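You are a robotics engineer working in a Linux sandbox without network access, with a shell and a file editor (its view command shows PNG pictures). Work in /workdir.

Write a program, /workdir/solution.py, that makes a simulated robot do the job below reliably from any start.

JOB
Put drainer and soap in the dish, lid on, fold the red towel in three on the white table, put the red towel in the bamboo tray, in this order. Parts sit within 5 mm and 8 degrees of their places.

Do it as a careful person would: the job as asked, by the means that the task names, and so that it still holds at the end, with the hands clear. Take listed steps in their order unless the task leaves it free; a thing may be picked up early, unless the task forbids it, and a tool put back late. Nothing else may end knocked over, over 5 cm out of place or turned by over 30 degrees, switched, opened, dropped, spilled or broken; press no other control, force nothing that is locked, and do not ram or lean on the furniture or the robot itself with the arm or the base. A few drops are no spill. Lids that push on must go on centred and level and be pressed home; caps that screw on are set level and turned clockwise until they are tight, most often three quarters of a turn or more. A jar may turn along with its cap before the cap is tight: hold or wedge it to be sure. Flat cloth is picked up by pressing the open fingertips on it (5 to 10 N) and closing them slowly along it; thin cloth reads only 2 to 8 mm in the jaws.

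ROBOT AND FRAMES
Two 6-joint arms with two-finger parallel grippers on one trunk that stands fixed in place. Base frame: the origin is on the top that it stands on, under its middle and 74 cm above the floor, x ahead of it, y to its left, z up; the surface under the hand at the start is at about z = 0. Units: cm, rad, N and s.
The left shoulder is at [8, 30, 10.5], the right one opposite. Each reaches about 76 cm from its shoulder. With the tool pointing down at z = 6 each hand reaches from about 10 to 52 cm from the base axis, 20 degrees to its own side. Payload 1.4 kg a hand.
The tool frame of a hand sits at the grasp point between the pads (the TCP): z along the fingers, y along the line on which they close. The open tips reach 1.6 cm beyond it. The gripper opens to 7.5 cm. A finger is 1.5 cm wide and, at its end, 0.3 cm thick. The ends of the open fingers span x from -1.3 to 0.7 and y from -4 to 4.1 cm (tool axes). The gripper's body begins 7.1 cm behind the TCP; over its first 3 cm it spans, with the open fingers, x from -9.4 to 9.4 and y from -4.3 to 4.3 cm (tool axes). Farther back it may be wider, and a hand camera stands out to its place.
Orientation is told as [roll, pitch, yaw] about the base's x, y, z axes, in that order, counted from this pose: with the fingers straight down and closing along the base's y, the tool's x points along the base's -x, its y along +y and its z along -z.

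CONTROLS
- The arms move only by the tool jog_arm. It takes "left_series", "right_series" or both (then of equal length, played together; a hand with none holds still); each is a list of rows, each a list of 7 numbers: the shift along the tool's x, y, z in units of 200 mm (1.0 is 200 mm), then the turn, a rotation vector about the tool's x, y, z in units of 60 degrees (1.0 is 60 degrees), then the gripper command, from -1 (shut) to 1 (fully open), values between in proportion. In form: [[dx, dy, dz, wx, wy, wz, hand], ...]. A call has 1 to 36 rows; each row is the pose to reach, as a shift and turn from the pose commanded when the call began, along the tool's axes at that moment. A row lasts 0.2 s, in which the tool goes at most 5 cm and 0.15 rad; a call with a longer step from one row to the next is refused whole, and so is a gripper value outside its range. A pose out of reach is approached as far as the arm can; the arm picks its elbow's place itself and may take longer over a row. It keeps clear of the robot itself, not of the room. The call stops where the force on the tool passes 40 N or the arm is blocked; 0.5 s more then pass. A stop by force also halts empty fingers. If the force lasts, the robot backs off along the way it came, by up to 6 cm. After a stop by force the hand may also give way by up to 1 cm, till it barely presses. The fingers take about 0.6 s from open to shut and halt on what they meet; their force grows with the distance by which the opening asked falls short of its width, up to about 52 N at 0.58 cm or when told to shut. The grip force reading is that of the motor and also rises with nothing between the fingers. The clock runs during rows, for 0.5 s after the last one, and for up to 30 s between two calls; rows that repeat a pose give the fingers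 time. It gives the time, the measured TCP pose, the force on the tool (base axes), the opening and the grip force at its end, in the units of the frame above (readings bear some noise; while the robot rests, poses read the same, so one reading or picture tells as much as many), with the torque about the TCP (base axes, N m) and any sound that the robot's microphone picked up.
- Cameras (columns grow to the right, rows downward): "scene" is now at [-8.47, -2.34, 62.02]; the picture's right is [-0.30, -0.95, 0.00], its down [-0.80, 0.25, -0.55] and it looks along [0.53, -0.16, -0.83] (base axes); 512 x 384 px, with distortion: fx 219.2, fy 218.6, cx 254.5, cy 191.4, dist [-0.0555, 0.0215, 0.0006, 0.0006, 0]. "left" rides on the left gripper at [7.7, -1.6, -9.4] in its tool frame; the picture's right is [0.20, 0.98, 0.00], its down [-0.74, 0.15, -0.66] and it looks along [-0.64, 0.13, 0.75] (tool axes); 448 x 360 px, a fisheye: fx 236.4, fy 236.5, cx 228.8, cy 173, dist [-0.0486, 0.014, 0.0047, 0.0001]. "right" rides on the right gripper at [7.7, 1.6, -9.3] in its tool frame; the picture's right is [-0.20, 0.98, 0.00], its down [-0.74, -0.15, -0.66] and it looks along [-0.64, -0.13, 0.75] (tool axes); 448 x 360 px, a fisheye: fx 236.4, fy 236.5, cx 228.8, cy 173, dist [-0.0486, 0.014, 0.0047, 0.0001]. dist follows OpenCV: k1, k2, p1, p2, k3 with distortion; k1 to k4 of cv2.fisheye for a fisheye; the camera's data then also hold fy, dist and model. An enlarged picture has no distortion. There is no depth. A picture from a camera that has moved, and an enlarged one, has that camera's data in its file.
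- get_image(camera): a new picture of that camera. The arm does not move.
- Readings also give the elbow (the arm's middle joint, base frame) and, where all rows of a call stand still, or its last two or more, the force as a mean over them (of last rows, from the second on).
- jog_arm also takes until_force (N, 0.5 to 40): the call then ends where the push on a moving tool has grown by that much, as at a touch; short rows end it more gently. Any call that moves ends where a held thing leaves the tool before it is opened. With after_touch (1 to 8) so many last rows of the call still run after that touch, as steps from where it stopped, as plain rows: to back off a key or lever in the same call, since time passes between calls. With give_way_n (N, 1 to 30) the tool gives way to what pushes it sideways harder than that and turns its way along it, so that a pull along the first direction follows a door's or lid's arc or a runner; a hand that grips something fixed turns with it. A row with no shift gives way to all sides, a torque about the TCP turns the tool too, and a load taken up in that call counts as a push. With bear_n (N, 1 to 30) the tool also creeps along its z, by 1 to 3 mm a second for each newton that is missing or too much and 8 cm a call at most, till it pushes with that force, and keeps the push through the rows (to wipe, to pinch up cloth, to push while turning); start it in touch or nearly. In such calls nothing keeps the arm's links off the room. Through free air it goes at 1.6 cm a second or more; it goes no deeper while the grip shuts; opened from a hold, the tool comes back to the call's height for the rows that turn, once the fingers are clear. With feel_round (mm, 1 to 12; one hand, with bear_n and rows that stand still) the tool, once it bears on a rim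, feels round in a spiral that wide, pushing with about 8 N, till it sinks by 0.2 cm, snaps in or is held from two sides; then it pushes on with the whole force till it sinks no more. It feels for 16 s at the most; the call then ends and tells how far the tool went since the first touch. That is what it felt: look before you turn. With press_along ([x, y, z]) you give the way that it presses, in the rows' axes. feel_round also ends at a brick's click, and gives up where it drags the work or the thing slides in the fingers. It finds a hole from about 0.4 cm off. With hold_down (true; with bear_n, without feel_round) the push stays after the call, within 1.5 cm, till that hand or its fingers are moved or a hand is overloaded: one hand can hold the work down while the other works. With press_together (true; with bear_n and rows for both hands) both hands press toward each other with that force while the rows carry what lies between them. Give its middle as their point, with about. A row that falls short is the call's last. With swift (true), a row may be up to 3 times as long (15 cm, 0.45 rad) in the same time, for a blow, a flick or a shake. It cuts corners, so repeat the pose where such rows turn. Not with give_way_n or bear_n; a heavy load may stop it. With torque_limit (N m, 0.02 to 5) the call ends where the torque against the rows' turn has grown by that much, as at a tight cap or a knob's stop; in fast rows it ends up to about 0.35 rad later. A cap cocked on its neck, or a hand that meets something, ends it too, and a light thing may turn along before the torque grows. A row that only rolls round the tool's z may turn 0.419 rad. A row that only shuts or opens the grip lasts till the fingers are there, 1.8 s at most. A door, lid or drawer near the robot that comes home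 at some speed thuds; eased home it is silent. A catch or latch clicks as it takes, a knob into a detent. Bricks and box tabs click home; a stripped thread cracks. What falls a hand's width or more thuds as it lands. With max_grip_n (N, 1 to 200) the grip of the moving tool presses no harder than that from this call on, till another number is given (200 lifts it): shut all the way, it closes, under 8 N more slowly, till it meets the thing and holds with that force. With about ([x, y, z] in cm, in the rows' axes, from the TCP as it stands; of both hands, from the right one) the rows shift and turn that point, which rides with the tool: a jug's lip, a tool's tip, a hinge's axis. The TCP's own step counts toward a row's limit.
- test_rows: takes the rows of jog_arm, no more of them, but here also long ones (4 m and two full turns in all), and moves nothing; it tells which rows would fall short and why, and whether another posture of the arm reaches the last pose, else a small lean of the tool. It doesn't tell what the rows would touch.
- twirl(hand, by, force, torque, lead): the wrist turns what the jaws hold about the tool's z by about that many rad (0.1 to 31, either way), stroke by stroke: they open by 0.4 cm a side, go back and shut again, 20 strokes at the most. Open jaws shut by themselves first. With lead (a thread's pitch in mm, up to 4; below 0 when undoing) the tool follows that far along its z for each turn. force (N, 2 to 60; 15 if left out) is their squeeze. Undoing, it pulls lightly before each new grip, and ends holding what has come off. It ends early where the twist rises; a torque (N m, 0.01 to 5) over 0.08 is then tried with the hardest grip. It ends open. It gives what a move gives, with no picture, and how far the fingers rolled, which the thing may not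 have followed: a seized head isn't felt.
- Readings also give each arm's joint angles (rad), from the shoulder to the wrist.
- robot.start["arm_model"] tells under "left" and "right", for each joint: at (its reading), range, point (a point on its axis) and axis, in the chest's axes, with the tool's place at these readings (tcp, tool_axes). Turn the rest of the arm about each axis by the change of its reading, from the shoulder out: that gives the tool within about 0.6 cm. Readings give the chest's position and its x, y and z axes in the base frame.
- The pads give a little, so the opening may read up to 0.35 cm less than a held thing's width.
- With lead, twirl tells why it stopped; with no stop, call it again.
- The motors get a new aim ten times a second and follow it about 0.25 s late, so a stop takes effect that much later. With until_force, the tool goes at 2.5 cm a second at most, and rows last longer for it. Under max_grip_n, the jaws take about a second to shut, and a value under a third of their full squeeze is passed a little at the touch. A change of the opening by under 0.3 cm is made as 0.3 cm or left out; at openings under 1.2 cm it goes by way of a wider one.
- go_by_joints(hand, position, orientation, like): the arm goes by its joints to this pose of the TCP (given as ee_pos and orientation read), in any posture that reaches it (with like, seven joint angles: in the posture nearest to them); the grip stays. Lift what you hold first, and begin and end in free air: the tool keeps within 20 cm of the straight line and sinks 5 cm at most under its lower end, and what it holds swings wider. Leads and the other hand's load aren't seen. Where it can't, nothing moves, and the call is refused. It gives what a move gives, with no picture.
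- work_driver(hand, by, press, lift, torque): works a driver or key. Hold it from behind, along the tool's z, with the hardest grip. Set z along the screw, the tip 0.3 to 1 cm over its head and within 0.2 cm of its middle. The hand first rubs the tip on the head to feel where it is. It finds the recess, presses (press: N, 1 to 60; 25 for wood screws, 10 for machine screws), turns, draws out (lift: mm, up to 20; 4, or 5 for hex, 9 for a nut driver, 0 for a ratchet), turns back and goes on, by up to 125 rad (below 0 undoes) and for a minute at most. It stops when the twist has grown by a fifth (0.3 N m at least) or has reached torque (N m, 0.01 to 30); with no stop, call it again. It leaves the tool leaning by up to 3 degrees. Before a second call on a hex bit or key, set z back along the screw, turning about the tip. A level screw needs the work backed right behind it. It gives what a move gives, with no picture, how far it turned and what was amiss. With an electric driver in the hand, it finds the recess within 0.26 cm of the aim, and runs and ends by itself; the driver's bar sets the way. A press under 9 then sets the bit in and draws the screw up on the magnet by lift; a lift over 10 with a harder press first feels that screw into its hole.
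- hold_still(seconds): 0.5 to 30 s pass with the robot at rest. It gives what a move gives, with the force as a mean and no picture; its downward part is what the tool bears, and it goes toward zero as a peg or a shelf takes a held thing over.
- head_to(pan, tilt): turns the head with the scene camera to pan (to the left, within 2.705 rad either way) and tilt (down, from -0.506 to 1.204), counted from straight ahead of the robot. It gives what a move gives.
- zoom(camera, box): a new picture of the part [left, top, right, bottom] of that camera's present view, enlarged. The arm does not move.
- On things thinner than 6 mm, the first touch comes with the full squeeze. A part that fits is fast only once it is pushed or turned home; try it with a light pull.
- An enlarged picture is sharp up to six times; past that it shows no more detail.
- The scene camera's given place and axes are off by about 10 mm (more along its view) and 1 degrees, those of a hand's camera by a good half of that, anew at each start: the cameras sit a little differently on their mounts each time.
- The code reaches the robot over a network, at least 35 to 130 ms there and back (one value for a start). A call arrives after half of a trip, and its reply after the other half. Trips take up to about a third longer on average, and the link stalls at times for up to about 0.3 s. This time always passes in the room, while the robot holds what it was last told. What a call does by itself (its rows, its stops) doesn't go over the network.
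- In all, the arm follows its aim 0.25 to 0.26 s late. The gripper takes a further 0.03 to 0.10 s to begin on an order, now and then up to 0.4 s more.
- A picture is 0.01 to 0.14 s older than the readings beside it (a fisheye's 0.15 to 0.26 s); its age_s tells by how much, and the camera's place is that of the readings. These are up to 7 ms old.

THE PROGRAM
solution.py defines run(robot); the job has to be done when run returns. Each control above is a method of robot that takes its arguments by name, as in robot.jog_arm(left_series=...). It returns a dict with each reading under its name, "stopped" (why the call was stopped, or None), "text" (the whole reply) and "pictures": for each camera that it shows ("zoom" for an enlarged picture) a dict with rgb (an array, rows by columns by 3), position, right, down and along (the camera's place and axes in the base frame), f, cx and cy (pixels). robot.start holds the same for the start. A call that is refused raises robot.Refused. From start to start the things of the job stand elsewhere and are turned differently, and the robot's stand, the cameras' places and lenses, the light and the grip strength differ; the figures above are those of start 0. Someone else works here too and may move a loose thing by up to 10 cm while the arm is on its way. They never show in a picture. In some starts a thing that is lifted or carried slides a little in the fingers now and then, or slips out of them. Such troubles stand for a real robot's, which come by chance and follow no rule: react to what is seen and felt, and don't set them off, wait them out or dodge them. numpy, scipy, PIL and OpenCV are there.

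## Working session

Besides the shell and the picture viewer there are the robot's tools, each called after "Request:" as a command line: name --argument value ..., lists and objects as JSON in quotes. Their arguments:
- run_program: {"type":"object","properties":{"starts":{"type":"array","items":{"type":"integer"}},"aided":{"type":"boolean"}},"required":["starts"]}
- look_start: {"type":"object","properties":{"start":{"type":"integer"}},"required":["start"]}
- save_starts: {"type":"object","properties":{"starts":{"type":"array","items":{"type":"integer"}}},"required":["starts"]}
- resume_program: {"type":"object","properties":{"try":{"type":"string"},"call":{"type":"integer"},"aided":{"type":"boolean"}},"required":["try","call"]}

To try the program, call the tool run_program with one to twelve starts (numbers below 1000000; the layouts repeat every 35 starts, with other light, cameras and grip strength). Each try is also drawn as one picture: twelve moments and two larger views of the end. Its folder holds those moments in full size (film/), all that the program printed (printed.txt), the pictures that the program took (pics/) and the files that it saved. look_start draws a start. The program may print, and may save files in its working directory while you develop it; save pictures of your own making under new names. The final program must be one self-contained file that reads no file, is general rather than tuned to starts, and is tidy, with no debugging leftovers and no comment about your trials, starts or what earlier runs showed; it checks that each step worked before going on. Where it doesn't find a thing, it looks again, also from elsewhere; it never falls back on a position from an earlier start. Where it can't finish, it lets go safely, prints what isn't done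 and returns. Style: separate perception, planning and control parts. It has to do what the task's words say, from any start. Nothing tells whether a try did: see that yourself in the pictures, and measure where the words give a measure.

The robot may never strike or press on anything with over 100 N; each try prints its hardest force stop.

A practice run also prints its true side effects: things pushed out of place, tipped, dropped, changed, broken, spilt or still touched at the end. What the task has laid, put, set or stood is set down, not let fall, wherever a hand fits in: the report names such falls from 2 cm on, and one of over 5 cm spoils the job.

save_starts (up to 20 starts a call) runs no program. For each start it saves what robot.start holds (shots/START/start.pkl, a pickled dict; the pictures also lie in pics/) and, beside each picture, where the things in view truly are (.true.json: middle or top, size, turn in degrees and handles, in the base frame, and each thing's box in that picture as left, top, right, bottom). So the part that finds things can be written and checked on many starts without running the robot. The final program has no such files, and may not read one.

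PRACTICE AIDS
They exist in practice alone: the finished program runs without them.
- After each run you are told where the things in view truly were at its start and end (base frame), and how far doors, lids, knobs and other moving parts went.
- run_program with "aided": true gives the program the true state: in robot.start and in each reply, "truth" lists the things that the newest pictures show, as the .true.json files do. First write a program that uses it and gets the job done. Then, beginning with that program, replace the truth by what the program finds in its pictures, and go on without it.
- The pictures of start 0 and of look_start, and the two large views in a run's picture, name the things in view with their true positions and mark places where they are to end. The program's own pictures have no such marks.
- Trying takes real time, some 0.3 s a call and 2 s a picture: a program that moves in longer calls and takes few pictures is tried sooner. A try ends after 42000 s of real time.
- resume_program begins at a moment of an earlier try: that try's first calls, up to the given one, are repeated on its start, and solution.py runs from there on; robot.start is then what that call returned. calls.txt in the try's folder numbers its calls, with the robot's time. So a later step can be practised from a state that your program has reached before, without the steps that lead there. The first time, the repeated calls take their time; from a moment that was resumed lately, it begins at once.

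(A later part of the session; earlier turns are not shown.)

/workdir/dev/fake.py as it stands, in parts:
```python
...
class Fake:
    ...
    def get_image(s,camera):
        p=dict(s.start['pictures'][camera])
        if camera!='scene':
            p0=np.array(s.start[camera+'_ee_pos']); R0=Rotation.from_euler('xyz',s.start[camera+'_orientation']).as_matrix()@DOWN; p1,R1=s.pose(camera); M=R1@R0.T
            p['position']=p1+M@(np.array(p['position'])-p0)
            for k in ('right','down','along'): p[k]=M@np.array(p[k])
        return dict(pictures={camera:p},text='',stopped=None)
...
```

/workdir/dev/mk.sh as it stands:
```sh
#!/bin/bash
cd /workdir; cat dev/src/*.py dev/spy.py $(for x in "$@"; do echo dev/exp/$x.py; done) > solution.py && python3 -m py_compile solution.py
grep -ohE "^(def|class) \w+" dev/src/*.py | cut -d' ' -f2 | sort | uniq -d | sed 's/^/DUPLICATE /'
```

View /workdir/runs/109_start680/film.png

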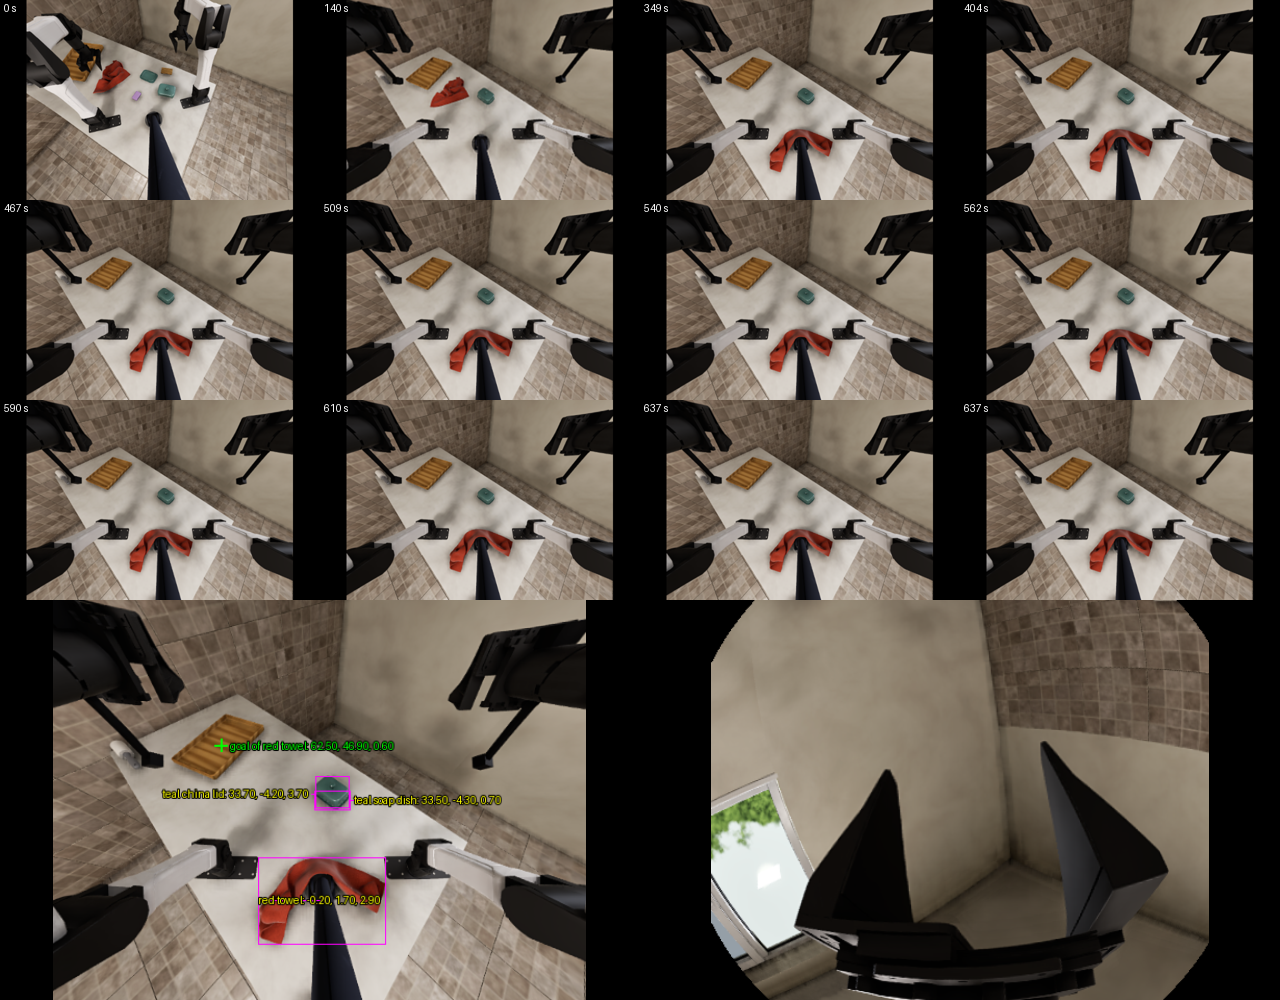

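```bash
cd /workdir/dev; cat exp/p2.py; cat spy.py; bash mk.sh p2
```

```text
class suppress:
    def __init__(s, k): s.k = k
    def __enter__(s): pass
    def __exit__(s, t, e, tb):
        if t and issubclass(t, s.k): note('failed', e); return True
def finish(place, F):
    try: F.run(); measure(F, 'laid')
    finally: F.sliding.put_back()
    note('STOWED', F.stowed(F.look())); measure(F, 'end')
    note('DONE')
def measure(F, tag):
    F.eyes.look('scene'); t = true_thing(TRAY); goal = np.array([*t['centre'][:2], np.radians(t['yaw'])])
    C = np.array(SPY.truth('towel')['own_corners']); L = np.column_stack([(C[:, :2] - goal[:2]) @ turn_about(2, goal[2])[:2, :2], C[:, 2]])
    a, b = (e[np.argsort(e[:, 1])] for e in (L[:2], L[2:]))
    note('M', tag, np.round(a, 1), np.round(b, 1), 'len %.1f %.1f' % (distance(*a), distance(*b)), SPY.truth('towel')['lies_open'], SPY.truth('towel')['top_z'])
@guarded
def run(robot):
    place=Workplace(robot); place.begin()
    if robot.start['time'] > 1:
        place.survey((TRAY, LID)); F = Folding(place, Sliding(place))
        if F.look().is_stack(): F.folded = np.pi
        return finish(place, F)
    place.survey(THINGS); Assembly(place).run()
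    note('PARTS', [truth_error(s) for s in Assembly.ORDER])
    finish(place, Folding(place, Sliding(place)))
import os, pickle, time
class Spy:
    """dev only: logs every call."""
    def __init__(s, robot):
        s._r = robot; s.start = robot.start; s.Refused = robot.Refused; s.log = []; s.last = robot.start; s.t0 = time.time(); s.t = robot.start['time']
        s.out = open('out.txt', 'w'); s.truths = {t['name']: t for t in robot.start.get('truth', [])}
        global SPY; SPY = s
    def __getattr__(s, name):
        f = getattr(s._r, name)
        def g(**kw):
            r = f(**kw); s.last = r; s.t = r.get('time', s.t)
            for t in r.get('truth', []): s.truths[t['name']] = t
            s.log.append((len(s.log) + 1, name, kw, {**r, 'pictures': {c: {**p, 'rgb': cv2.imencode('.jpg', p['rgb'], [cv2.IMWRITE_JPEG_QUALITY, 93, cv2.IMWRITE_JPEG_SAMPLING_FACTOR, cv2.IMWRITE_JPEG_SAMPLING_FACTOR_444])[1]} for c, p in r.get('pictures', {}).items()}}))
            odd = [l for l in r['text'].split('\n') if 'out of reach' in l]
            if r.get('stopped') or odd: note('!', name, (r.get('stopped') or '')[:110], odd or '')
            return r
        return g
    def save(s): pickle.dump((s.start, s.log), open('log.pkl', 'wb'))
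    def truth(s, key): return next((t for n, t in s.truths.items() if key in n), None)
SPY = None
def _fmt(a):
    if isinstance(a, np.ndarray): return str(np.round(a, 2).tolist()).replace(' ', '')
    if isinstance(a, (float, np.floating)): return '%.2f' % a
    if isinstance(a, dict): return '{' + ','.join(f'{k}:{_fmt(v)}' for k, v in a.items()) + '}'
    if isinstance(a, (list, tuple)): return '[' + ','.join(_fmt(v) for v in a) + ']'
    return str(a)
def note(*a):
    if SPY is None: print(*map(_fmt, a)); return
    print(len(SPY.log), '%.0fs/%.0f' % (SPY.t, time.time() - SPY.t0), *map(_fmt, a), file=SPY.out, flush=True)
def start_number(): return int(os.getcwd().split('start')[-1].split('_')[0])
def guarded(f):
    def run(robot):
        import traceback
        robot = Spy(robot)
        try: f(robot)
        except Exception as e: note('CRASH' if not isinstance(e, Failed) else 'FAILED', traceback.format_exc()[-700:])
        finally: robot.save()
    return run
def keep_fit(view, shape, pose, hidden):
    im = np.ascontiguousarray((np.clip(view.rgb, 0, 1) * 255).astype(np.uint8)[..., ::-1]); hid = view.hidden | hidden
    im[hid] = im[hid] * 0.7 + np.array([60, 0, 0]); im = cv2.resize(im, None, fx=1.5, fy=1.5, interpolation=cv2.INTER_CUBIC)
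    for p in view.project(placed(outline(view, shape, pose), pose)) * 1.5 + 0.25:
        if np.all(np.abs(p) < 3000): cv2.circle(im, tuple((p * 16).astype(int).tolist()), 16, (0, 0, 255), -1, cv2.LINE_AA, 4)
    cv2.imwrite(f'{len(SPY.log):03d}_{shape.name}.jpg', im, [cv2.IMWRITE_JPEG_QUALITY, 80])
def true_thing(shape):
    key = {'soap': 'soap bar'}.get(shape.name, shape.name)
    return next((t for n, t in SPY.truths.items() if key in n and 'inside' not in n and 'goal' not in n), None)
def truth_error(shape):
    t, d = true_thing(shape), true_thing(DISH)
    if t is None or d is None: return None
    e = (np.array(t['centre']) - d['centre']) @ turn_about(2, np.radians(d['yaw']))
    return [*e[:2], t['centre'][2] - shape.height / 2, wrap(t['yaw'] - d['yaw'], 180), t['tilt']]
def _u8(view): return np.ascontiguousarray((np.clip(view.rgb, 0, 1) * 255).astype(np.uint8)[..., ::-1])
def _save(tag, im): cv2.imwrite(f'{len(SPY.log):03d}_{tag}.jpg', im, [cv2.IMWRITE_JPEG_QUALITY, 85])
def towel_truth(tag):
    t = SPY.truth('towel')
    if t: note('T', tag, np.round(t['own_corners'], 1), t['lies_open'], t['top_z'])
def keep_towel(view, towel):
    im = _u8(view)
    for c in towel.corners:
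        p = view.project(at_height(c.tip - 1.5 * direction(c.inward), 0.3)).astype(int); cv2.putText(im, '%d' % (c.quality * 100), (int(p[0]) - 8, int(p[1]) + 4), 0, 0.5, (255, 0, 0), 1)
    for e in towel.likely_edges(towel.corners)[:1]: cv2.polylines(im, [view.project(at_height([c.tip for c in e], 0.3)).astype(np.int32)], False, (0, 255, 255), 1, cv2.LINE_AA)
    _save('towel', im); note('towel', towel.box(), towel.area, len(towel.open_edges()), towel.is_stack()); towel_truth('look')
def keep_hands(eyes, hands, tag):
    for h in hands: _save(f'{tag}_{h}', _u8(eyes.look(h)))
def keep_scene(eyes, site, tag):
    if not hasattr(keep_scene, 'whole'): keep_scene.whole = eyes.look('scene')
    P = [at_height(at_site(site, a, b), 0) for a in (-15, 15) for b in (-18, 18)] + [eyes.arms.pose(h)[0] for h in HANDS if eyes.arms.opening[h] < 1]
    _save(tag, _u8(eyes.enlarge('scene', keep_scene.whole, np.array(P)))); towel_truth(tag)
def keep_under(view, tips, pinches):
    im = _u8(view); im[view.hidden | np.zeros(im.shape[:2], bool)] //= 2
    for h, p in pinches.items():
        P = at_site(np.append(tips[h][:2], p.outward), np.array([0.5, 0.5, 2.5, 2.5]), np.array([-2, 2, 2, -2]))
        cv2.polylines(im, [view.project(at_height(P, 0.5)).astype(np.int32)], True, (255, 0, 0), 1, cv2.LINE_AA)
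    _save('under', im); towel_truth('under')
```

Request:
resume_program --try "109_start680" --call 131 --aided true

```text
start 680: the program ran to its end; ended at 358 s after 194 calls; force stops 0; side effects: none; picture: runs/110_start680/film.png
truly, at the start (base frame, cm): teal soap dish middle [33.1, -3.9, 0.7], turned 49.0 degrees; slatted soap drainer middle [33.8, -18.1, 0.7], turned -114.0 degrees; purple soap bar middle [19.1, 7.4, 1.0], turned 137.0 degrees; teal china lid middle [17.1, -12.9, 3.2], turned -118.0 degrees; red towel middle [41.1, 22.0, 2.0], its own corners [[55.2, 18.4, 0.8], [43.4, 28.8, 0.3], [26.9, 34.8, 4.1], [38.3, 9.1, 0.3]], 29% lying open; white table top [36.2, 25.1, 0.0], turned 46.0 degrees; bamboo tray middle [62.5, 46.9, 1.4], turned 65.0 degrees
truly, at the end (base frame, cm): teal soap dish middle [33.5, -4.3, 0.7], turned 47.0 degrees; teal china lid middle [33.7, -4.2, 3.7], turned -133.0 degrees; red towel middle [61.6, 46.8, 1.4], its own corners [[44.0, 44.8, 1.4], [71.4, 33.4, 0.9], [78.1, 50.1, 0.9], [50.7, 58.6, 0.9]], 37% lying open; white table top [36.2, 25.1, 0.0], turned 46.0 degrees; bamboo tray inside top [62.7, 45.9, 0.6], turned 62.0 degrees
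```

```bash
cd /workdir; cut -c1-230 runs/110_start680/out.txt | head -70; cat dev/replay.py dev/stub3.py | head -80
```

```text
6 108s/8 table [36.5,25.26,0.0] 47.00 [-1.1,0.22,1.66,0.0,0.0,0.0]
8 108s/13 found tray 1.00 [62.54,46.89,-0.0]
9 108s/14 found lid 1.00 [34.05,-4.23,0.0]
11 108s/15 found tray 1.10 [62.51,46.85,-0.0]
12 108s/16 found lid 1.10 [34.05,-4.23,0.0]
14 108s/18 towel [[39.46,25.33],2.19,30.64,20.82] 413.59 0 False
14 108s/18 T look [[55.2,18.4,0.8],[43.4,28.8,0.3],[26.9,34.8,4.1],[38.3,9.1,0.3]] 0.29 5.90
16 108s/19 found tray 1.10 [62.52,46.88,-0.0]
17 108s/20 found lid 1.10 [34.05,-4.23,0.0]
19 108s/22 towel [[39.46,25.33],2.19,30.64,20.82] 413.28 0 False
19 108s/22 T look [[55.2,18.4,0.8],[43.4,28.8,0.3],[26.9,34.8,4.1],[38.3,9.1,0.3]] 0.29 5.90
19 108s/23 spread site [20.0,0.0,0.0] 1.55
19 108s/23 spread site [20.0,0.0,0.0] 1.55
19 108s/26 pinch left [30.0,34.62] 0.13 0.27
20 120s/38 pinch right [38.43,11.72] 0.13 0.74
23 126s/49 flat left [-2.73,-0.33]
23 126s/49 aimed left [-2.32,-1.76] 0.96
24 126s/50 flat right [0.97,1.67]
24 126s/50 aimed right [0.97,1.67] 0.95
26 130s/63 pressed {left:[[-0.08,0.24,0.29],[-1.20,-0.60,14.60]],right:[[0.39,0.3,1.2],[-7.40,-8.50,11.10]]}
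28 134s/84 lifted {left:0.28,right:0.39}
33 141s/122 T leg [[53.2,11.1,0.3],[50.3,32.4,0.3],[41.9,33.5,39.4],[37.2,5.9,35.6]] 0.23 39.40
35 143s/135 T leg [[51.7,2.6,2.7],[53.6,30.9,2.1],[50.5,30.6,47.3],[45.9,3.0,45.0]] 0.10 47.30
38 153s/183 T leg [[43.2,4.1,0.3],[50.1,33.0,0.3],[26.3,38.5,6.7],[21.0,11.6,4.5]] 0.58 6.70
45 164s/214 found tray 1.10 [62.51,46.85,-0.0]
46 164s/215 found lid 1.10 [34.05,-4.23,0.0]
48 164s/216 towel [[33.57,22.73],1.34,31.35,28.38] 802.97 1 False
48 164s/216 T look [[43.2,4.1,0.3],[50.1,33.0,0.3],[23.0,39.0,0.5],[22.3,10.6,1.8]] 0.58 3.80
48 164s/217 spread site [20.0,0.0,0.0] 1.55
48 164s/221 fold site [24.0,24.0,-0.35] 4.45
48 164s/224 pinch left [48.2,31.71] 0.09 0.00
49 176s/235 pinch right [42.25,6.41] 0.41 1.33
52 180s/243 flat left [-0.1,0.6]
52 180s/243 aimed left [-0.1,0.6] 0.96
53 180s/243 flat right [0.7,2.3]
53 180s/243 aimed right [0.7,2.3] 0.95
55 184s/254 pressed {left:[[0.03,-0.1,-0.05],[-1.30,-1.00,11.00]],right:[[-0.05,0.04,1.47],[-10.60,-7.50,8.70]]}
57 188s/272 lifted {left:0.39,right:0.39}
61 197s/320 T leg [[16.6,11.5,44.3],[23.5,39.3,47.4],[25.5,42.8,3.0],[18.6,13.9,0.9]] 0.09 47.40
63 201s/338 T leg [[33.6,4.7,34.2],[42.9,31.5,37.1],[31.6,38.3,0.3],[20.1,11.2,0.3]] 0.34 37.80
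65 201s/340 lower edge [24.0,24.0,-0.35] [25.85,24.85,-0.4] 29.64 0.94 0.95
65 201s/340 touch down 6.12 7.92
67 205s/362 T leg [[33.1,4.9,29.6],[44.8,31.4,31.7],[32.2,38.0,0.3],[19.8,11.2,0.3]] 0.36 32.60
69 205s/364 lower edge [25.85,24.85,-0.4] [26.05,24.75,-0.44] 29.59 0.94 0.95
71 211s/392 T leg [[18.6,10.6,13.6],[29.2,38.4,15.3],[32.2,38.0,0.3],[19.9,11.2,0.3]] 0.40 16.50
73 215s/412 T leg [[32.3,4.0,3.0],[43.4,31.6,3.2],[32.2,38.0,0.3],[19.9,11.2,0.3]] 0.34 4.60
80 224s/432 found tray 1.10 [62.53,46.87,-0.0]
81 224s/433 found lid 1.10 [34.04,-4.23,0.0]
83 224s/434 towel [[33.9,21.51],1.07,31.47,18.68] 530.97 1 True
83 224s/434 T look [[34.2,3.2,0.3],[48.4,28.4,0.3],[32.2,38.0,0.3],[19.9,11.2,0.3]] 0.38 2.50
83 224s/436 stow -11.50 9.28 [62.53,19.87,2.6] [0.29,0.48]
83 224s/436 slide left [14.82,12.05,2.93] 0.60 [62.53,46.87,4.28] [72.93,37.87,-1.26]
85 229s/441 rim at 0.60
88 233s/447 rim 0.78 [14.87,11.99,2.85]
91 239s/465 slid [-0.03,-0.24,-0.58] [-0.01,0.0,0.0] 0.78 [-2.40,0.70,0.70]
98 246s/478 found tray 1.10 [72.76,36.73,-0.0]
99 246s/478 found lid 1.10 [34.05,-4.23,0.0]
101 246s/480 towel [[33.9,21.51],1.07,31.47,18.68] 530.91 1 True
101 246s/480 T look [[34.2,3.2,0.3],[48.4,28.4,0.3],[32.2,38.0,0.3],[19.9,11.2,0.3]] 0.38 2.50
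101 246s/481 stow -11.50 6.59 [60.76,18.73,2.68] [0.27,0.56]
101 246s/481 slide left [14.53,-12.05,3.06] 0.40 [72.76,36.73,-1.3] [60.76,18.73,-0.46]
103 251s/488 rim at -0.40
106 255s/493 rim 0.76 [14.17,-12.27,3.18]
110 264s/510 slid [-0.1,0.05,-0.27] [0.0,-0.0,0.0] 0.76 [-1.30,3.10,-1.20]
117 271s/520 found tray 1.06 [60.83,18.22,-0.0]
118 271s/521 found lid 1.10 [34.05,-4.23,0.0]
120 271s/522 towel [[33.9,21.51],1.07,31.46,18.68] 531.34 1 True
120 271s/522 T look [[34.2,3.2,0.3],[48.4,28.4,0.3],[32.2,38.0,0.3],[19.9,11.2,0.3]] 0.38 2.50
120 271s/524 stow -11.50 2.72 [60.83,18.22,2.65] [0.27,0.56]
120 271s/524 pinch left [33.33,34.97] 0.27 0.34
"""replays logged runs through the code that made them and records the pictures of each seat() call"""
import glob,pickle,sys,os
for _f in sorted(glob.glob('/workdir/dev/src_022/*.py')): exec(compile(open(_f).read(),_f,'exec'))
def note(*a): pass
def keep_fit(*a): pass
def truth_error(s): return None
class End(Exception): pass
class Replay:
    def __init__(s,d):
        s.start,s.log=pickle.load(open(d+'/log.pkl','rb')); s.k=0; s.truths={t['name']:t for t in s.start['truth']}
    def __getattr__(s,name):
        def g(**kw):
            if s.k>=len(s.log) or s.log[s.k][1]!=name: raise End()
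            r=s.log[s.k][3]; s.k+=1
            for p in r['pictures'].values(): p['rgb']=cv2.imdecode(p['rgb'],1)
            for t in r.get('truth',[]): s.truths[t['name']]=t
            return r
        return g
import re
out=[]
for d in sorted(sum([glob.glob(f'/workdir/runs/{r}_start*') for r in sys.argv[1:]],[])):
    if not os.path.exists(d+'/log.pkl'): continue
    R=Replay(d); arms=Arms(R); eyes=Eyes(arms); L=[l.split(' ') for l in open(d+'/out.txt') if l[:1].isdigit()]
    ev={}
    for l in L: ev.setdefault(int(l[0]),[]).append(l[2:])
    for k,name,kw,r in R.log:
        if any(e[0]=='PARTS' for e in ev.get(k-1,[])): break
        for t in r.get('truth',[]): R.truths[t['name']]=t
        if 'left_ee_pos' in r: arms.reading=r
        for h in HANDS:
            if h+'_series' in kw: arms.opening[h]=round((kw[h+'_series'][-1][6]+1)*3.75,6)
        if name=='get_image' and kw['camera'] in HANDS:
            h=kw['camera']; p=r['pictures'][h]; jpg=p['rgb']; p['rgb']=cv2.imdecode(jpg,1); v=eyes.develop(h,p)
            kinds=[e[0] for e in ev.get(k,[])]; fits=[e[1] for e in ev.get(k,[]) if e[0]=='fit']
            out.append(dict(run=d.split('/')[-1],k=k,kind='rel' if 'relative' in kinds else 'sits' if 'SITS' in kinds else 'held' if 'width' in kinds else 'free',fits=fits,jpg=jpg,white=eyes.white[h],
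                view=dict(position=v.position,axes=v.axes,matrix=v.matrix,distortion=v.distortion,fisheye=True),hidden=np.packbits(v.hidden),truth=dict(R.truths),tool=arms.pose(h)))
print(len(out))
for i in range(0,len(out),300): pickle.dump(out[i:i+300],open(f'/workdir/dev/hand_{sys.argv[1]}_{i//300}.pkl','wb'))
def run(robot):
    for c in ("left","right","scene"): r = robot.get_image(camera=c)
    print(r["left_ee_pos"], r["right_ee_pos"], r["left_orientation"], r["right_orientation"])
```

```bash
cd /workdir; cat > dev/stub4.py <<'E'
def run(robot):
    print(robot.start["stopped"]); r = robot.start
    for k in r:
        if k.startswith(("left_", "right_")): print(k, r[k])
    for c in ("left","right","scene"): robot.get_image(camera=c)
E
cp dev/stub4.py solution.py; grep -n "body_gap" -B2 -A12 dev/src/20_geom.py | head -80; grep -n "def own_gap" -A14 dev/src/20_geom.py; grep -n "^BODY\|^POST" -A3 dev/src/*.py
```

```text
266-
267-
268:def body_gap(points):
269-    """How far points near the table are from the arms' base plates and the camera pole."""
270-    plates = np.abs(np.abs(points[..., :2]) - (6, 30)) - (4.5, 10.5)
271-    return np.minimum(np.linalg.norm(np.maximum(plates, 0), axis=-1), distance(points, (0, 0)) - 5.5)
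272-
273-
274-def own_gap(spheres):
275-    """The least gap between an arm's hand and its own base, and between the arm and the camera pole."""
276-    centres, radii = spheres
277-    hand = np.append(OWN_HAND, np.arange(len(RADII), len(radii)))
278-    to_base = sphere_gap((centres[..., hand, :], radii[hand]), (centres[..., OWN_BODY, :], radii[OWN_BODY]))
279-    pole = np.where(centres[..., 2] - radii < FOOT_HEIGHT, FOOT_RADIUS, POLE_RADIUS)
280-    return np.minimum(to_base, (np.hypot(centres[..., 0], centres[..., 1]) - radii - pole).min(-1))
274:def own_gap(spheres):
275-    """The least gap between an arm's hand and its own base, and between the arm and the camera pole."""
276-    centres, radii = spheres
277-    hand = np.append(OWN_HAND, np.arange(len(RADII), len(radii)))
278-    to_base = sphere_gap((centres[..., hand, :], radii[hand]), (centres[..., OWN_BODY, :], radii[OWN_BODY]))
279-    pole = np.where(centres[..., 2] - radii < FOOT_HEIGHT, FOOT_RADIUS, POLE_RADIUS)
280-    return np.minimum(to_base, (np.hypot(centres[..., 0], centres[..., 1]) - radii - pole).min(-1))
```

Request:
resume_program --try "109_start680" --call 146

```text
start 680: the program ran to its end; ended at 131 s after 3 calls; force stops 0; side effects: welcome towel is still touched; picture: runs/111_start680/film.png
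truly, at the start (base frame, cm): teal soap dish middle [33.1, -3.9, 0.7], turned 49.0 degrees; slatted soap drainer middle [33.8, -18.1, 0.7], turned -114.0 degrees; purple soap bar middle [19.1, 7.4, 1.0], turned 137.0 degrees; teal china lid middle [17.1, -12.9, 3.2], turned -118.0 degrees; red towel middle [41.1, 22.0, 2.0], its own corners [[55.2, 18.4, 0.8], [43.4, 28.8, 0.3], [26.9, 34.8, 4.1], [38.3, 9.1, 0.3]], 29% lying open; white table top [36.2, 25.1, 0.0], turned 46.0 degrees; bamboo tray middle [62.5, 46.9, 1.4], turned 65.0 degrees
truly, at the end (base frame, cm): teal soap dish middle [33.5, -4.3, 0.7], turned 47.0 degrees; teal china lid middle [33.7, -4.2, 3.7], turned -133.0 degrees; red towel middle [40.7, 22.5, 2.3], its own corners [[55.2, 18.5, 0.8], [43.4, 28.8, 0.3], [29.7, 34.7, 10.4], [33.8, 9.1, 0.9]], 30% lying open; white table top [36.2, 25.1, 0.0], turned 46.0 degrees; bamboo tray inside top [62.5, 46.9, 0.6], turned 65.0 degrees; bamboo tray middle [62.5, 46.9, 1.4], turned 65.0 degrees
stopped in row 6 (right hand): the held thing left the tool; the commanded pose is now the measured one
left_ee_pos [30.18, 33.83, 9.39]
left_orientation [-0.108, 0.112, 1.428]
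left_wrist_force [1.2, 0.7, -0.1]
left_ft_torque [0.01, 0.03, -0.09]
left_width 0.28
left_gripper_force 60.0
left_joint angles [-0.415, -0.065, 0.0, 2.04, 1.133, 1.417, 1.023]
left_elbow [6.29, 30.08, 36.8]
right_ee_pos [35.7, 10.11, 9.22]
right_orientation [0.31, -0.058, -1.053]
right_wrist_force [-1.7, -1.6, -0.4]
right_ft_torque [0.02, -0.02, -0.02]
right_width 0.0
right_gripper_force 44.5
right_joint angles [0.908, 0.59, 0.0, 1.222, 1.059, 1.738, 1.927]
right_elbow [16.31, -16.79, 32.39]
```

Request:
resume_program --try "109_start680" --call 167

```text
start 680: the program ran to its end; ended at 183 s after 3 calls; force stops 0; side effects: welcome towel is still touched; picture: runs/112_start680/film.png
truly, at the start (base frame, cm): teal soap dish middle [33.1, -3.9, 0.7], turned 49.0 degrees; slatted soap drainer middle [33.8, -18.1, 0.7], turned -114.0 degrees; purple soap bar middle [19.1, 7.4, 1.0], turned 137.0 degrees; teal china lid middle [17.1, -12.9, 3.2], turned -118.0 degrees; red towel middle [41.1, 22.0, 2.0], its own corners [[55.2, 18.4, 0.8], [43.4, 28.8, 0.3], [26.9, 34.8, 4.1], [38.3, 9.1, 0.3]], 29% lying open; white table top [36.2, 25.1, 0.0], turned 46.0 degrees; bamboo tray middle [62.5, 46.9, 1.4], turned 65.0 degrees
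truly, at the end (base frame, cm): teal soap dish middle [33.5, -4.3, 0.7], turned 47.0 degrees; teal china lid middle [33.7, -4.2, 3.7], turned -133.0 degrees; red towel middle [-0.6, 2.3, 7.3], its own corners [[-12.6, 9.3, 0.3], [3.7, 1.6, 13.7], [5.1, -1.2, 4.3], [0.0, -10.3, 2.9]], 20% lying open; white table top [36.2, 25.1, 0.0], turned 46.0 degrees; bamboo tray inside top [62.5, 46.9, 0.6], turned 65.0 degrees
None
left_ee_pos [-3.22, 7.08, 5.62]
left_orientation [0.993, -0.773, 2.456]
left_wrist_force [0.4, 0.9, 2.7]
left_ft_torque [0.09, 0.07, 0.2]
left_width 0.34
left_gripper_force 60.0
left_joint angles [1.424, -0.585, 0.0, 2.862, 0.237, 0.503, -1.59]
left_elbow [4.19, 42.38, 32.5]
right_ee_pos [-4.94, -6.92, 6.93]
right_orientation [0.263, -0.64, 0.888]
right_wrist_force [-2.4, 1.4, 5.5]
right_ft_torque [-0.1, -0.11, -0.08]
right_width 0.36
right_gripper_force 60.1
right_joint angles [2.199, -0.414, 0.0, 2.452, 0.627, 2.082, 1.096]
right_elbow [11.11, -36.99, 34.69]
```

```bash
cd /workdir; cp dev/final_109.py solution.py; cd dev; cat t82.py; cat lib.py; grep -n "FOOT_HEIGHT" src/20_geom.py; nproc
```

```text
exec(open('/workdir/dev/lib.py').read())
def scene_of(n):
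    T=shot(n)['truth']; P=lambda t:standing(np.array(t.get('centre',t.get('top')))[:2],np.radians(t['yaw']))
    tb=find(T,'table'); sc=Scene(P(tb)); d=P(find(T,'dish')); tr=P(find(T,'tray') or next(t for t in T if 'tray' in t['name']))
    sc.poses={TRAY:standing(tr[0][:2],yaw_of(tr)+np.pi/2),LID:d,DISH:d}; return sc
class FT:
    def __init__(s,site): s.e=[(Corner(at_site(site,0,-15),0),Corner(at_site(site,0,15),0))]
    def open_edges(s): return s.e
rng=np.random.default_rng(0)
for n in map(int,sys.argv[1:]):
    try: sc=scene_of(n)
    except Exception as e: print(n,'no truth',e); continue
    sl=plan_clearing(sc)
    if sl: sc.poses[TRAY]=sl[2][-1]
    site=spread_sites(sc)[0]; mv=next(plan_folds(FT(site),sc),None)
    if mv is None: print(n,'NO FOLD'); continue
    O=rigid_things(sc,(TRAY,)); O.blocks=O.blocks[:-1]; s=f'{n} fold {mv.site} room {floor_room(sc,mv.site[None],0,17,DISH)[0]:.1f} gaps'
    rng=np.random.default_rng(n)
    for k in range(3):
        st=np.array([*at_site(mv.site,8.5,0),mv.site[2]+np.pi,17.0]); st[:3]+=rng.normal(size=3)*[1.3,1.3,0.05]
        try: m,slide=plan_stow(st,sc)
        except Failed: s+=' FAIL'; continue
        g=min(O.gap(*[x[7:] for x in arm_spheres(h,inverse(h,*hover_pose(h,replace(p,spot=p.spot-f*2.2*direction(p.outward)),0.7)),7.0)]) for h,p in m.pinches.items() for f in (0,1))
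        s+=f' {g:.1f}({m.hold.half})'
    print(s,flush=True)
import glob,pickle,json,sys,os
sys.path.insert(0,'/workdir/dev')
for _f in sorted(glob.glob('/workdir/dev/'+os.environ.get('SRC','src')+'/*.py')): exec(compile(open(_f).read(),_f,'exec'))
from tile import tile
np.set_printoptions(precision=2,suppress=True,linewidth=170)
def note(*a): pass
def shot(n):
    s=pickle.load(open(f'/workdir/shots/{n}/start.pkl','rb')); s['truth']=json.load(open(f'/workdir/shots/{n}/pics/000_scene.true.json'))['things']; return s
def rpose(r,h): return np.array(r[h+'_ee_pos']),Rotation.from_euler('xyz',r[h+'_orientation']).as_matrix()@DOWN
def bgr(v): return np.ascontiguousarray(v.rgb[...,::-1])
def dots(im,P,c=(0,255,255),r=1):
    for p in np.reshape(P,(-1,2)):
        if np.all(np.abs(p)<5000): cv2.circle(im,tuple((p*16).astype(int).tolist()),int(r*16),c,-1,cv2.LINE_AA,4)
def poly(im,P,c=(0,255,255),closed=True): cv2.polylines(im,[(np.clip(P,-3000,3000)*16).astype(np.int32)],closed,c,1,cv2.LINE_AA,4)
def label(im,t): cv2.putText(im,str(t),(3,14),0,0.5,(0,0,0),3); cv2.putText(im,str(t),(3,14),0,0.5,(0,255,255),1); return im
def show(ims,cols,w=None): cv2.imwrite('/workdir/dev/t.png',tile(ims,cols,w))
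def runlog(d):
    st,log=pickle.load(open(f'/workdir/runs/{d}/log.pkl','rb'))
    for e in log:
        for p in e[-1].get('pictures',{}).values():
            if p['rgb'].ndim<3: p['rgb']=cv2.imdecode(p['rgb'],1)
    return st,log
def u8(v): return np.ascontiguousarray((np.clip(v.rgb,0,1)*255).astype(np.uint8)[...,::-1])
def find(T,key): return next((t for t in T if key in t['name'] and 'inside' not in t['name']),None)
def keep_fit(*a): pass
def truth_error(s): return None
19:POLE_RADIUS, FOOT_RADIUS, FOOT_HEIGHT = 2.2, 5.0, 6.5
279:    pole = np.where(centres[..., 2] - radii < FOOT_HEIGHT, FOOT_RADIUS, POLE_RADIUS)
2
```

```bash
cd /workdir/dev; cat src/45_towel.py
```

```text
# ======================================================================================================================
# Perception: the towel
# ======================================================================================================================

CLOTH = 0.3
WIDTH, LENGTH = 30.0, 45.3


def cloth_map(view, grid, height):
    """For points of a level plane: 1 where the picture shows the towel, -1 where something bright, else 0."""
    red = colour_mask(view.rgb, "red")
    brightness = view.rgb.max(-1)
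    limit = np.where(ndimage.maximum_filter(view.hidden | np.zeros_like(red), 41), 0.3, 0.15)
    unknown = ndimage.binary_dilation(~red & (brightness < limit * np.percentile(brightness, 90)), iterations=1)
    signs = np.where(red, 1.0, np.where(unknown, 0.0, -1.0)).astype(np.float32)
    points = at_height(grid, height)
    return sample(signs, view.project(points)) * view.sees(points).astype(np.float32)


def find_corner(view, guess, inward, height=CLOTH, reach=3.0):
    """The towel's corner near a guess: its tip, the heading that halves it and how well a wedge fits there (0 to 1)."""
    radius = 3.2

    def best_wedge(centre, reach, step, middles, spreads):
        grid, offsets = square_grid(centre, reach + radius, step), square_grid((0, 0), radius, step)
        signs, out = cloth_map(view, grid, height), np.linalg.norm(offsets, axis=-1)
        fits = []
        for middle, spread in itertools.product(middles, spreads):
            beyond = np.abs(wrap(heading(offsets) - middle)) - spread
            band = (out < radius) & (out * np.sin(np.minimum(np.abs(beyond), np.pi / 2)) < 0.9)
            inside, outside = band & (beyond < 0), band & (beyond > 0)
            wedge = (inside / inside.sum() - outside / outside.sum()).astype(np.float32) / 2
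            _, score, _, (column, row) = cv2.minMaxLoc(cv2.matchTemplate(signs, wedge, cv2.TM_CCORR))
            fits.append((grid[row + len(offsets) // 2, column + len(offsets) // 2], middle, score))
        return max(fits, key=lambda fit: fit[2])

    tip, middle, _ = best_wedge(guess, reach, 0.2, inward + np.radians(np.arange(-36, 37, 9)), np.radians([38, 45]))
    return best_wedge(tip, 0.6, 0.1, middle + np.radians([-6, -3, 0, 3, 6]), np.radians([36, 41, 45, 50]))


def distance_from(places, point):
    """How far a point is from the line between two places, or from one; without any, a towel's length."""
    return distance(np.linspace(places[0], places[-1], 9), point).min() if places else LENGTH


@dataclass
class Corner:
    """A point of the towel's outline. `inward` halves its angle; `quality` is 1 for a flat, square corner.

    One that does not jut out is a point of an edge that stands in for a corner.
    """
    tip: np.ndarray
    inward: float
    quality: float = 1.0
    index: int = 0
    juts: bool = True


class Towel:
    """The lying towel as one picture shows it: its outline (anticlockwise, in even steps) and its corners."""

    STEP, GRAIN = 0.5, 0.25

    def __init__(self, view, near, height=CLOTH):
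        grid = square_grid(near, 40, self.GRAIN)
        red = ndimage.binary_fill_holes(ndimage.binary_closing(cloth_map(view, grid, height) > 0, iterations=2))
        smooth = ndimage.binary_opening(red).astype(np.uint8)
        contours, _ = cv2.findContours(smooth, cv2.RETR_EXTERNAL, cv2.CHAIN_APPROX_NONE)
        contour = max(contours, key=cv2.contourArea, default=None)
        self.area = 0.0 if contour is None else cv2.contourArea(contour) * self.GRAIN ** 2
        if self.area < 60:
            raise Failed("the towel does not show")
        cells = ndimage.gaussian_filter1d(contour[::-1, 0].astype(float), 1.0, axis=0, mode="wrap")
        length = np.append(0, np.cumsum(np.linalg.norm(np.diff(cells, axis=0), axis=1))) * self.GRAIN
        cells = np.stack([np.interp(np.arange(0, length[-1], self.STEP), length, column) for column in cells.T], 1)
        self.outline = grid[0, 0] + cells * self.GRAIN
        inner = ndimage.binary_erosion(red, iterations=3)
        shade = np.log(sample(view.rgb[..., 0].copy(), view.project(at_height(grid, height))) + 0.03)
        slope = ndimage.gaussian_gradient_magnitude(shade, 1.0) / self.GRAIN
        self.inside, self.creases = grid[inner], np.clip(slope[inner] / 0.3, 0, 1)
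        self.corners = self.find_corners()

    def creased(self, points, reach):
        """How creased the cloth is within reach of these points, from 0 to 1."""
        near = distance(self.inside[:, None], np.reshape(points, (-1, 2))).min(1) < reach
        return self.creases[near].mean() if near.any() else 1.0

    def stretch(self, first, last):
        """The part of the outline that leads from one index to another."""
        return self.outline[(first + np.arange((last - first) % len(self.outline) + 1)) % len(self.outline)]

    def find_corners(self, span=8):
        ahead, behind = (unit(np.roll(self.outline, by, 0) - self.outline) for by in (-span, span))
        angle = (heading(behind) - heading(ahead)) % (2 * np.pi)
        corners = []
        for index in np.flatnonzero((angle == ndimage.minimum_filter1d(angle, 2 * span, mode="wrap")) & (angle < 2.5)):
            sides = self.stretch(index + 2, index + span), self.stretch(index - span, index - 2)[::-1]
            first, second = (heading(side[-1] - side[0]) for side in sides)
            spread, tip = (second - first) % (2 * np.pi), self.outline[index]
            flaws = [(spread - np.pi / 2) / 0.7, (angle[index] - spread) / 0.6, self.creased(tip, 4.5) / 0.6]
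            corners.append(Corner(tip, heading(ahead[index]) + angle[index] / 2, np.exp(-np.dot(flaws, flaws)), index))
        return corners

    def side_end(self, corner, way):
        """The other end of the straight side that leads from a corner anticlockwise (way 1) or clockwise (-1)."""
        points = self.outline[(corner.index + way * np.arange(1, len(self.outline) // 2)) % len(self.outline)]
        offsets = points - corner.tip
        count = np.append(np.tril(np.abs(normal(unit(offsets)) @ offsets.T)).max(1) > 1.8, True).argmax()
        ends = [other for other in self.corners if distance(points[count // 2:count], other.tip).min() < 0.1]
        last = max(count - 5, 0)
        on_edge = Corner(points[last], heading(offsets[last]) + way * 0.75 * np.pi, quality=0.0, juts=False)
        return max(ends, key=lambda end: distance(end.tip, corner.tip), default=on_edge)

    def straight_sides(self, dropped):
        """Both ends of the straight sides of flat corners that may be part of a short edge, the likeliest first.

        A corner that lies far from where the towel was let go hung by a long edge, one that lies near by a short one.
        """
        rated = []
        for corner, way in itertools.product([corner for corner in self.corners if corner.quality > 0.75], (1, -1)):
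            end = self.side_end(corner, way)
            length, away = distance(corner.tip, end.tip), distance_from(dropped, corner.tip)
            if 11 < length < WIDTH + 3:
                lengthwise = abs(away - distance_from(dropped, end.tip)) / length
                score = 3 * corner.quality + end.quality + length / WIDTH + 2 * (lengthwise - 0.4) * np.sign(13 - away)
                rated.append((score, *(corner, end)[::way]))
        return [pair for _, *pair in sorted(rated, key=lambda entry: -entry[0])]

    def likely_edges(self, corners):
        """Pairs of these corners that may be the two ends of a short edge, the likeliest first."""
        rated = []
        for first, second in itertools.permutations(corners, 2):
            edge, apart = self.stretch(first.index, second.index), distance(first.tip, second.tip)
            if 13 < apart < WIDTH + 3 and len(edge) < len(self.outline) / 2:
                score = first.quality + second.quality + max(first.quality, second.quality) + 2 * apart / WIDTH
                score -= 2 * self.creased(edge[::4], 3.0) + max(len(edge) * self.STEP - WIDTH - 3, 0) / 6
                rated.append((score, first, second))
        return [pair for _, *pair in sorted(rated, key=lambda entry: -entry[0])]

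    def open_edges(self):
        """The short edges that lie straight and flat with both their corners."""
        edges = []
        for first, second in self.likely_edges(self.corners):
            along = unit(second.tip - first.tip)
            dents = (self.stretch(first.index, second.index) - first.tip) @ normal(along)
            skews = wrap(np.array([first.inward, second.inward]) - heading(along) - np.radians([45, 135]))
            square = np.abs(skews).max() < 0.35 and min(first.quality, second.quality) > 0.6
            if square and dents.min() > -3.0 and dents.max() < 1.7 and distance(first.tip, second.tip) > WIDTH - 2.6:
                edges.append((first, second))
        return edges

    def box(self):
        """The least rectangle round the towel: its middle, the heading of its length, its length and its width."""
        middle, size, degrees = cv2.minAreaRect(self.outline.astype(np.float32))
        return np.array(middle), np.radians(degrees) + (size[0] < size[1]) * np.pi / 2, max(size), min(size)

    def is_stack(self, leeway=1.0):
        _, _, length, width = self.box()
        flaws = (length - WIDTH - 1) / 3.5, (width - LENGTH / 3 - 2) / 3.5, (1 - self.area / (length * width)) / 0.17
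        return np.abs(flaws).max() < leeway

    def outside(self, tray):
        """The share of the towel that lies outside the tray."""
        local = placed(at_height(self.inside, 0.0), inverted(tray))[:, :2]
        return np.any(np.abs(local) > TRAY.half, 1).mean()


def seen_twice(near, near_eye, far, far_eye, highest):
    """Where a point is that a near and a far camera place differently on the table, since it stands up from there."""
    near_slope, far_slope = ((place - eye[:2]) / eye[2] for place, eye in ((near, near_eye), (far, far_eye)))
    apart = near_slope - far_slope
    return near - near_slope * np.clip((near - far) @ apart / (apart @ apart + 0.16), 0, highest)


def cloth_profile(view, start, toward, distances):
    """At distances along a strip of the table, how much of it shows the towel: from -1 (none) to 1 (all)."""
    points = at_site(np.append(start, toward), *np.meshgrid(distances, np.arange(-2, 2.1, 0.25)))
    signs = cloth_map(view, points, 0.5)
    return signs.sum(0) / (np.abs(signs).sum(0) + 1)


def clear_of_ends(view, point, inward):
    """The nearest point along the folded towel's edge that is not close to one of its ends."""
    along, shifts = inward + np.pi / 2, np.arange(-7, 7.1, 0.25)
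    bare = cloth_profile(view, point + 5 * direction(inward), along, shifts) < -0.3
    cost = ndimage.uniform_filter1d(bare * 1.0, 25) + 0.03 * np.abs(shifts) + (np.abs(shifts) > 4)
    return point + shifts[cost.argmin()] * direction(along)


def find_edge(view, guess, inward):
    """The point of the towel's edge near a guess, and how clearly it shows (0 to 1)."""
    depths = np.arange(-4, 4.01, 0.1)
    rise = np.convolve(cloth_profile(view, guess, inward, depths), np.repeat([0.05, -0.05], 10), "valid")
    return guess + (depths[10 + rise.argmax()] - 0.05) * direction(inward), rise.max()


def left_lying(view, fingers, outward):
    """Whether a layer still lies on the table outside of fingers that have lifted the folded towel's edge."""
    note('under', cloth_profile(view, fingers[:2], outward, np.arange(-2, 5.1, 1)).astype(float))
    return cloth_profile(view, fingers[:2], outward, np.arange(0.5, 2.6, 0.25)).mean() > 0.2


def lower_edge(view, site, reach):
    """The site of the edge that trails on the table under the hanging towel, or None if it does not lie straight."""
    found = [find_corner(view, at_site(site, 0, side * WIDTH / 2), site[2] - side * np.pi / 4, reach=reach)
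             for side in SIDE.values()]
    (left, _, left_score), (right, _, right_score) = found
    note('lower edge', site, site_between(left, right), distance(left, right), left_score, right_score)
    straight = min(left_score, right_score) > 0.78 and abs(distance(left, right) - WIDTH + 0.5) < 2.2
    return site_between(left, right) if straight else None
```

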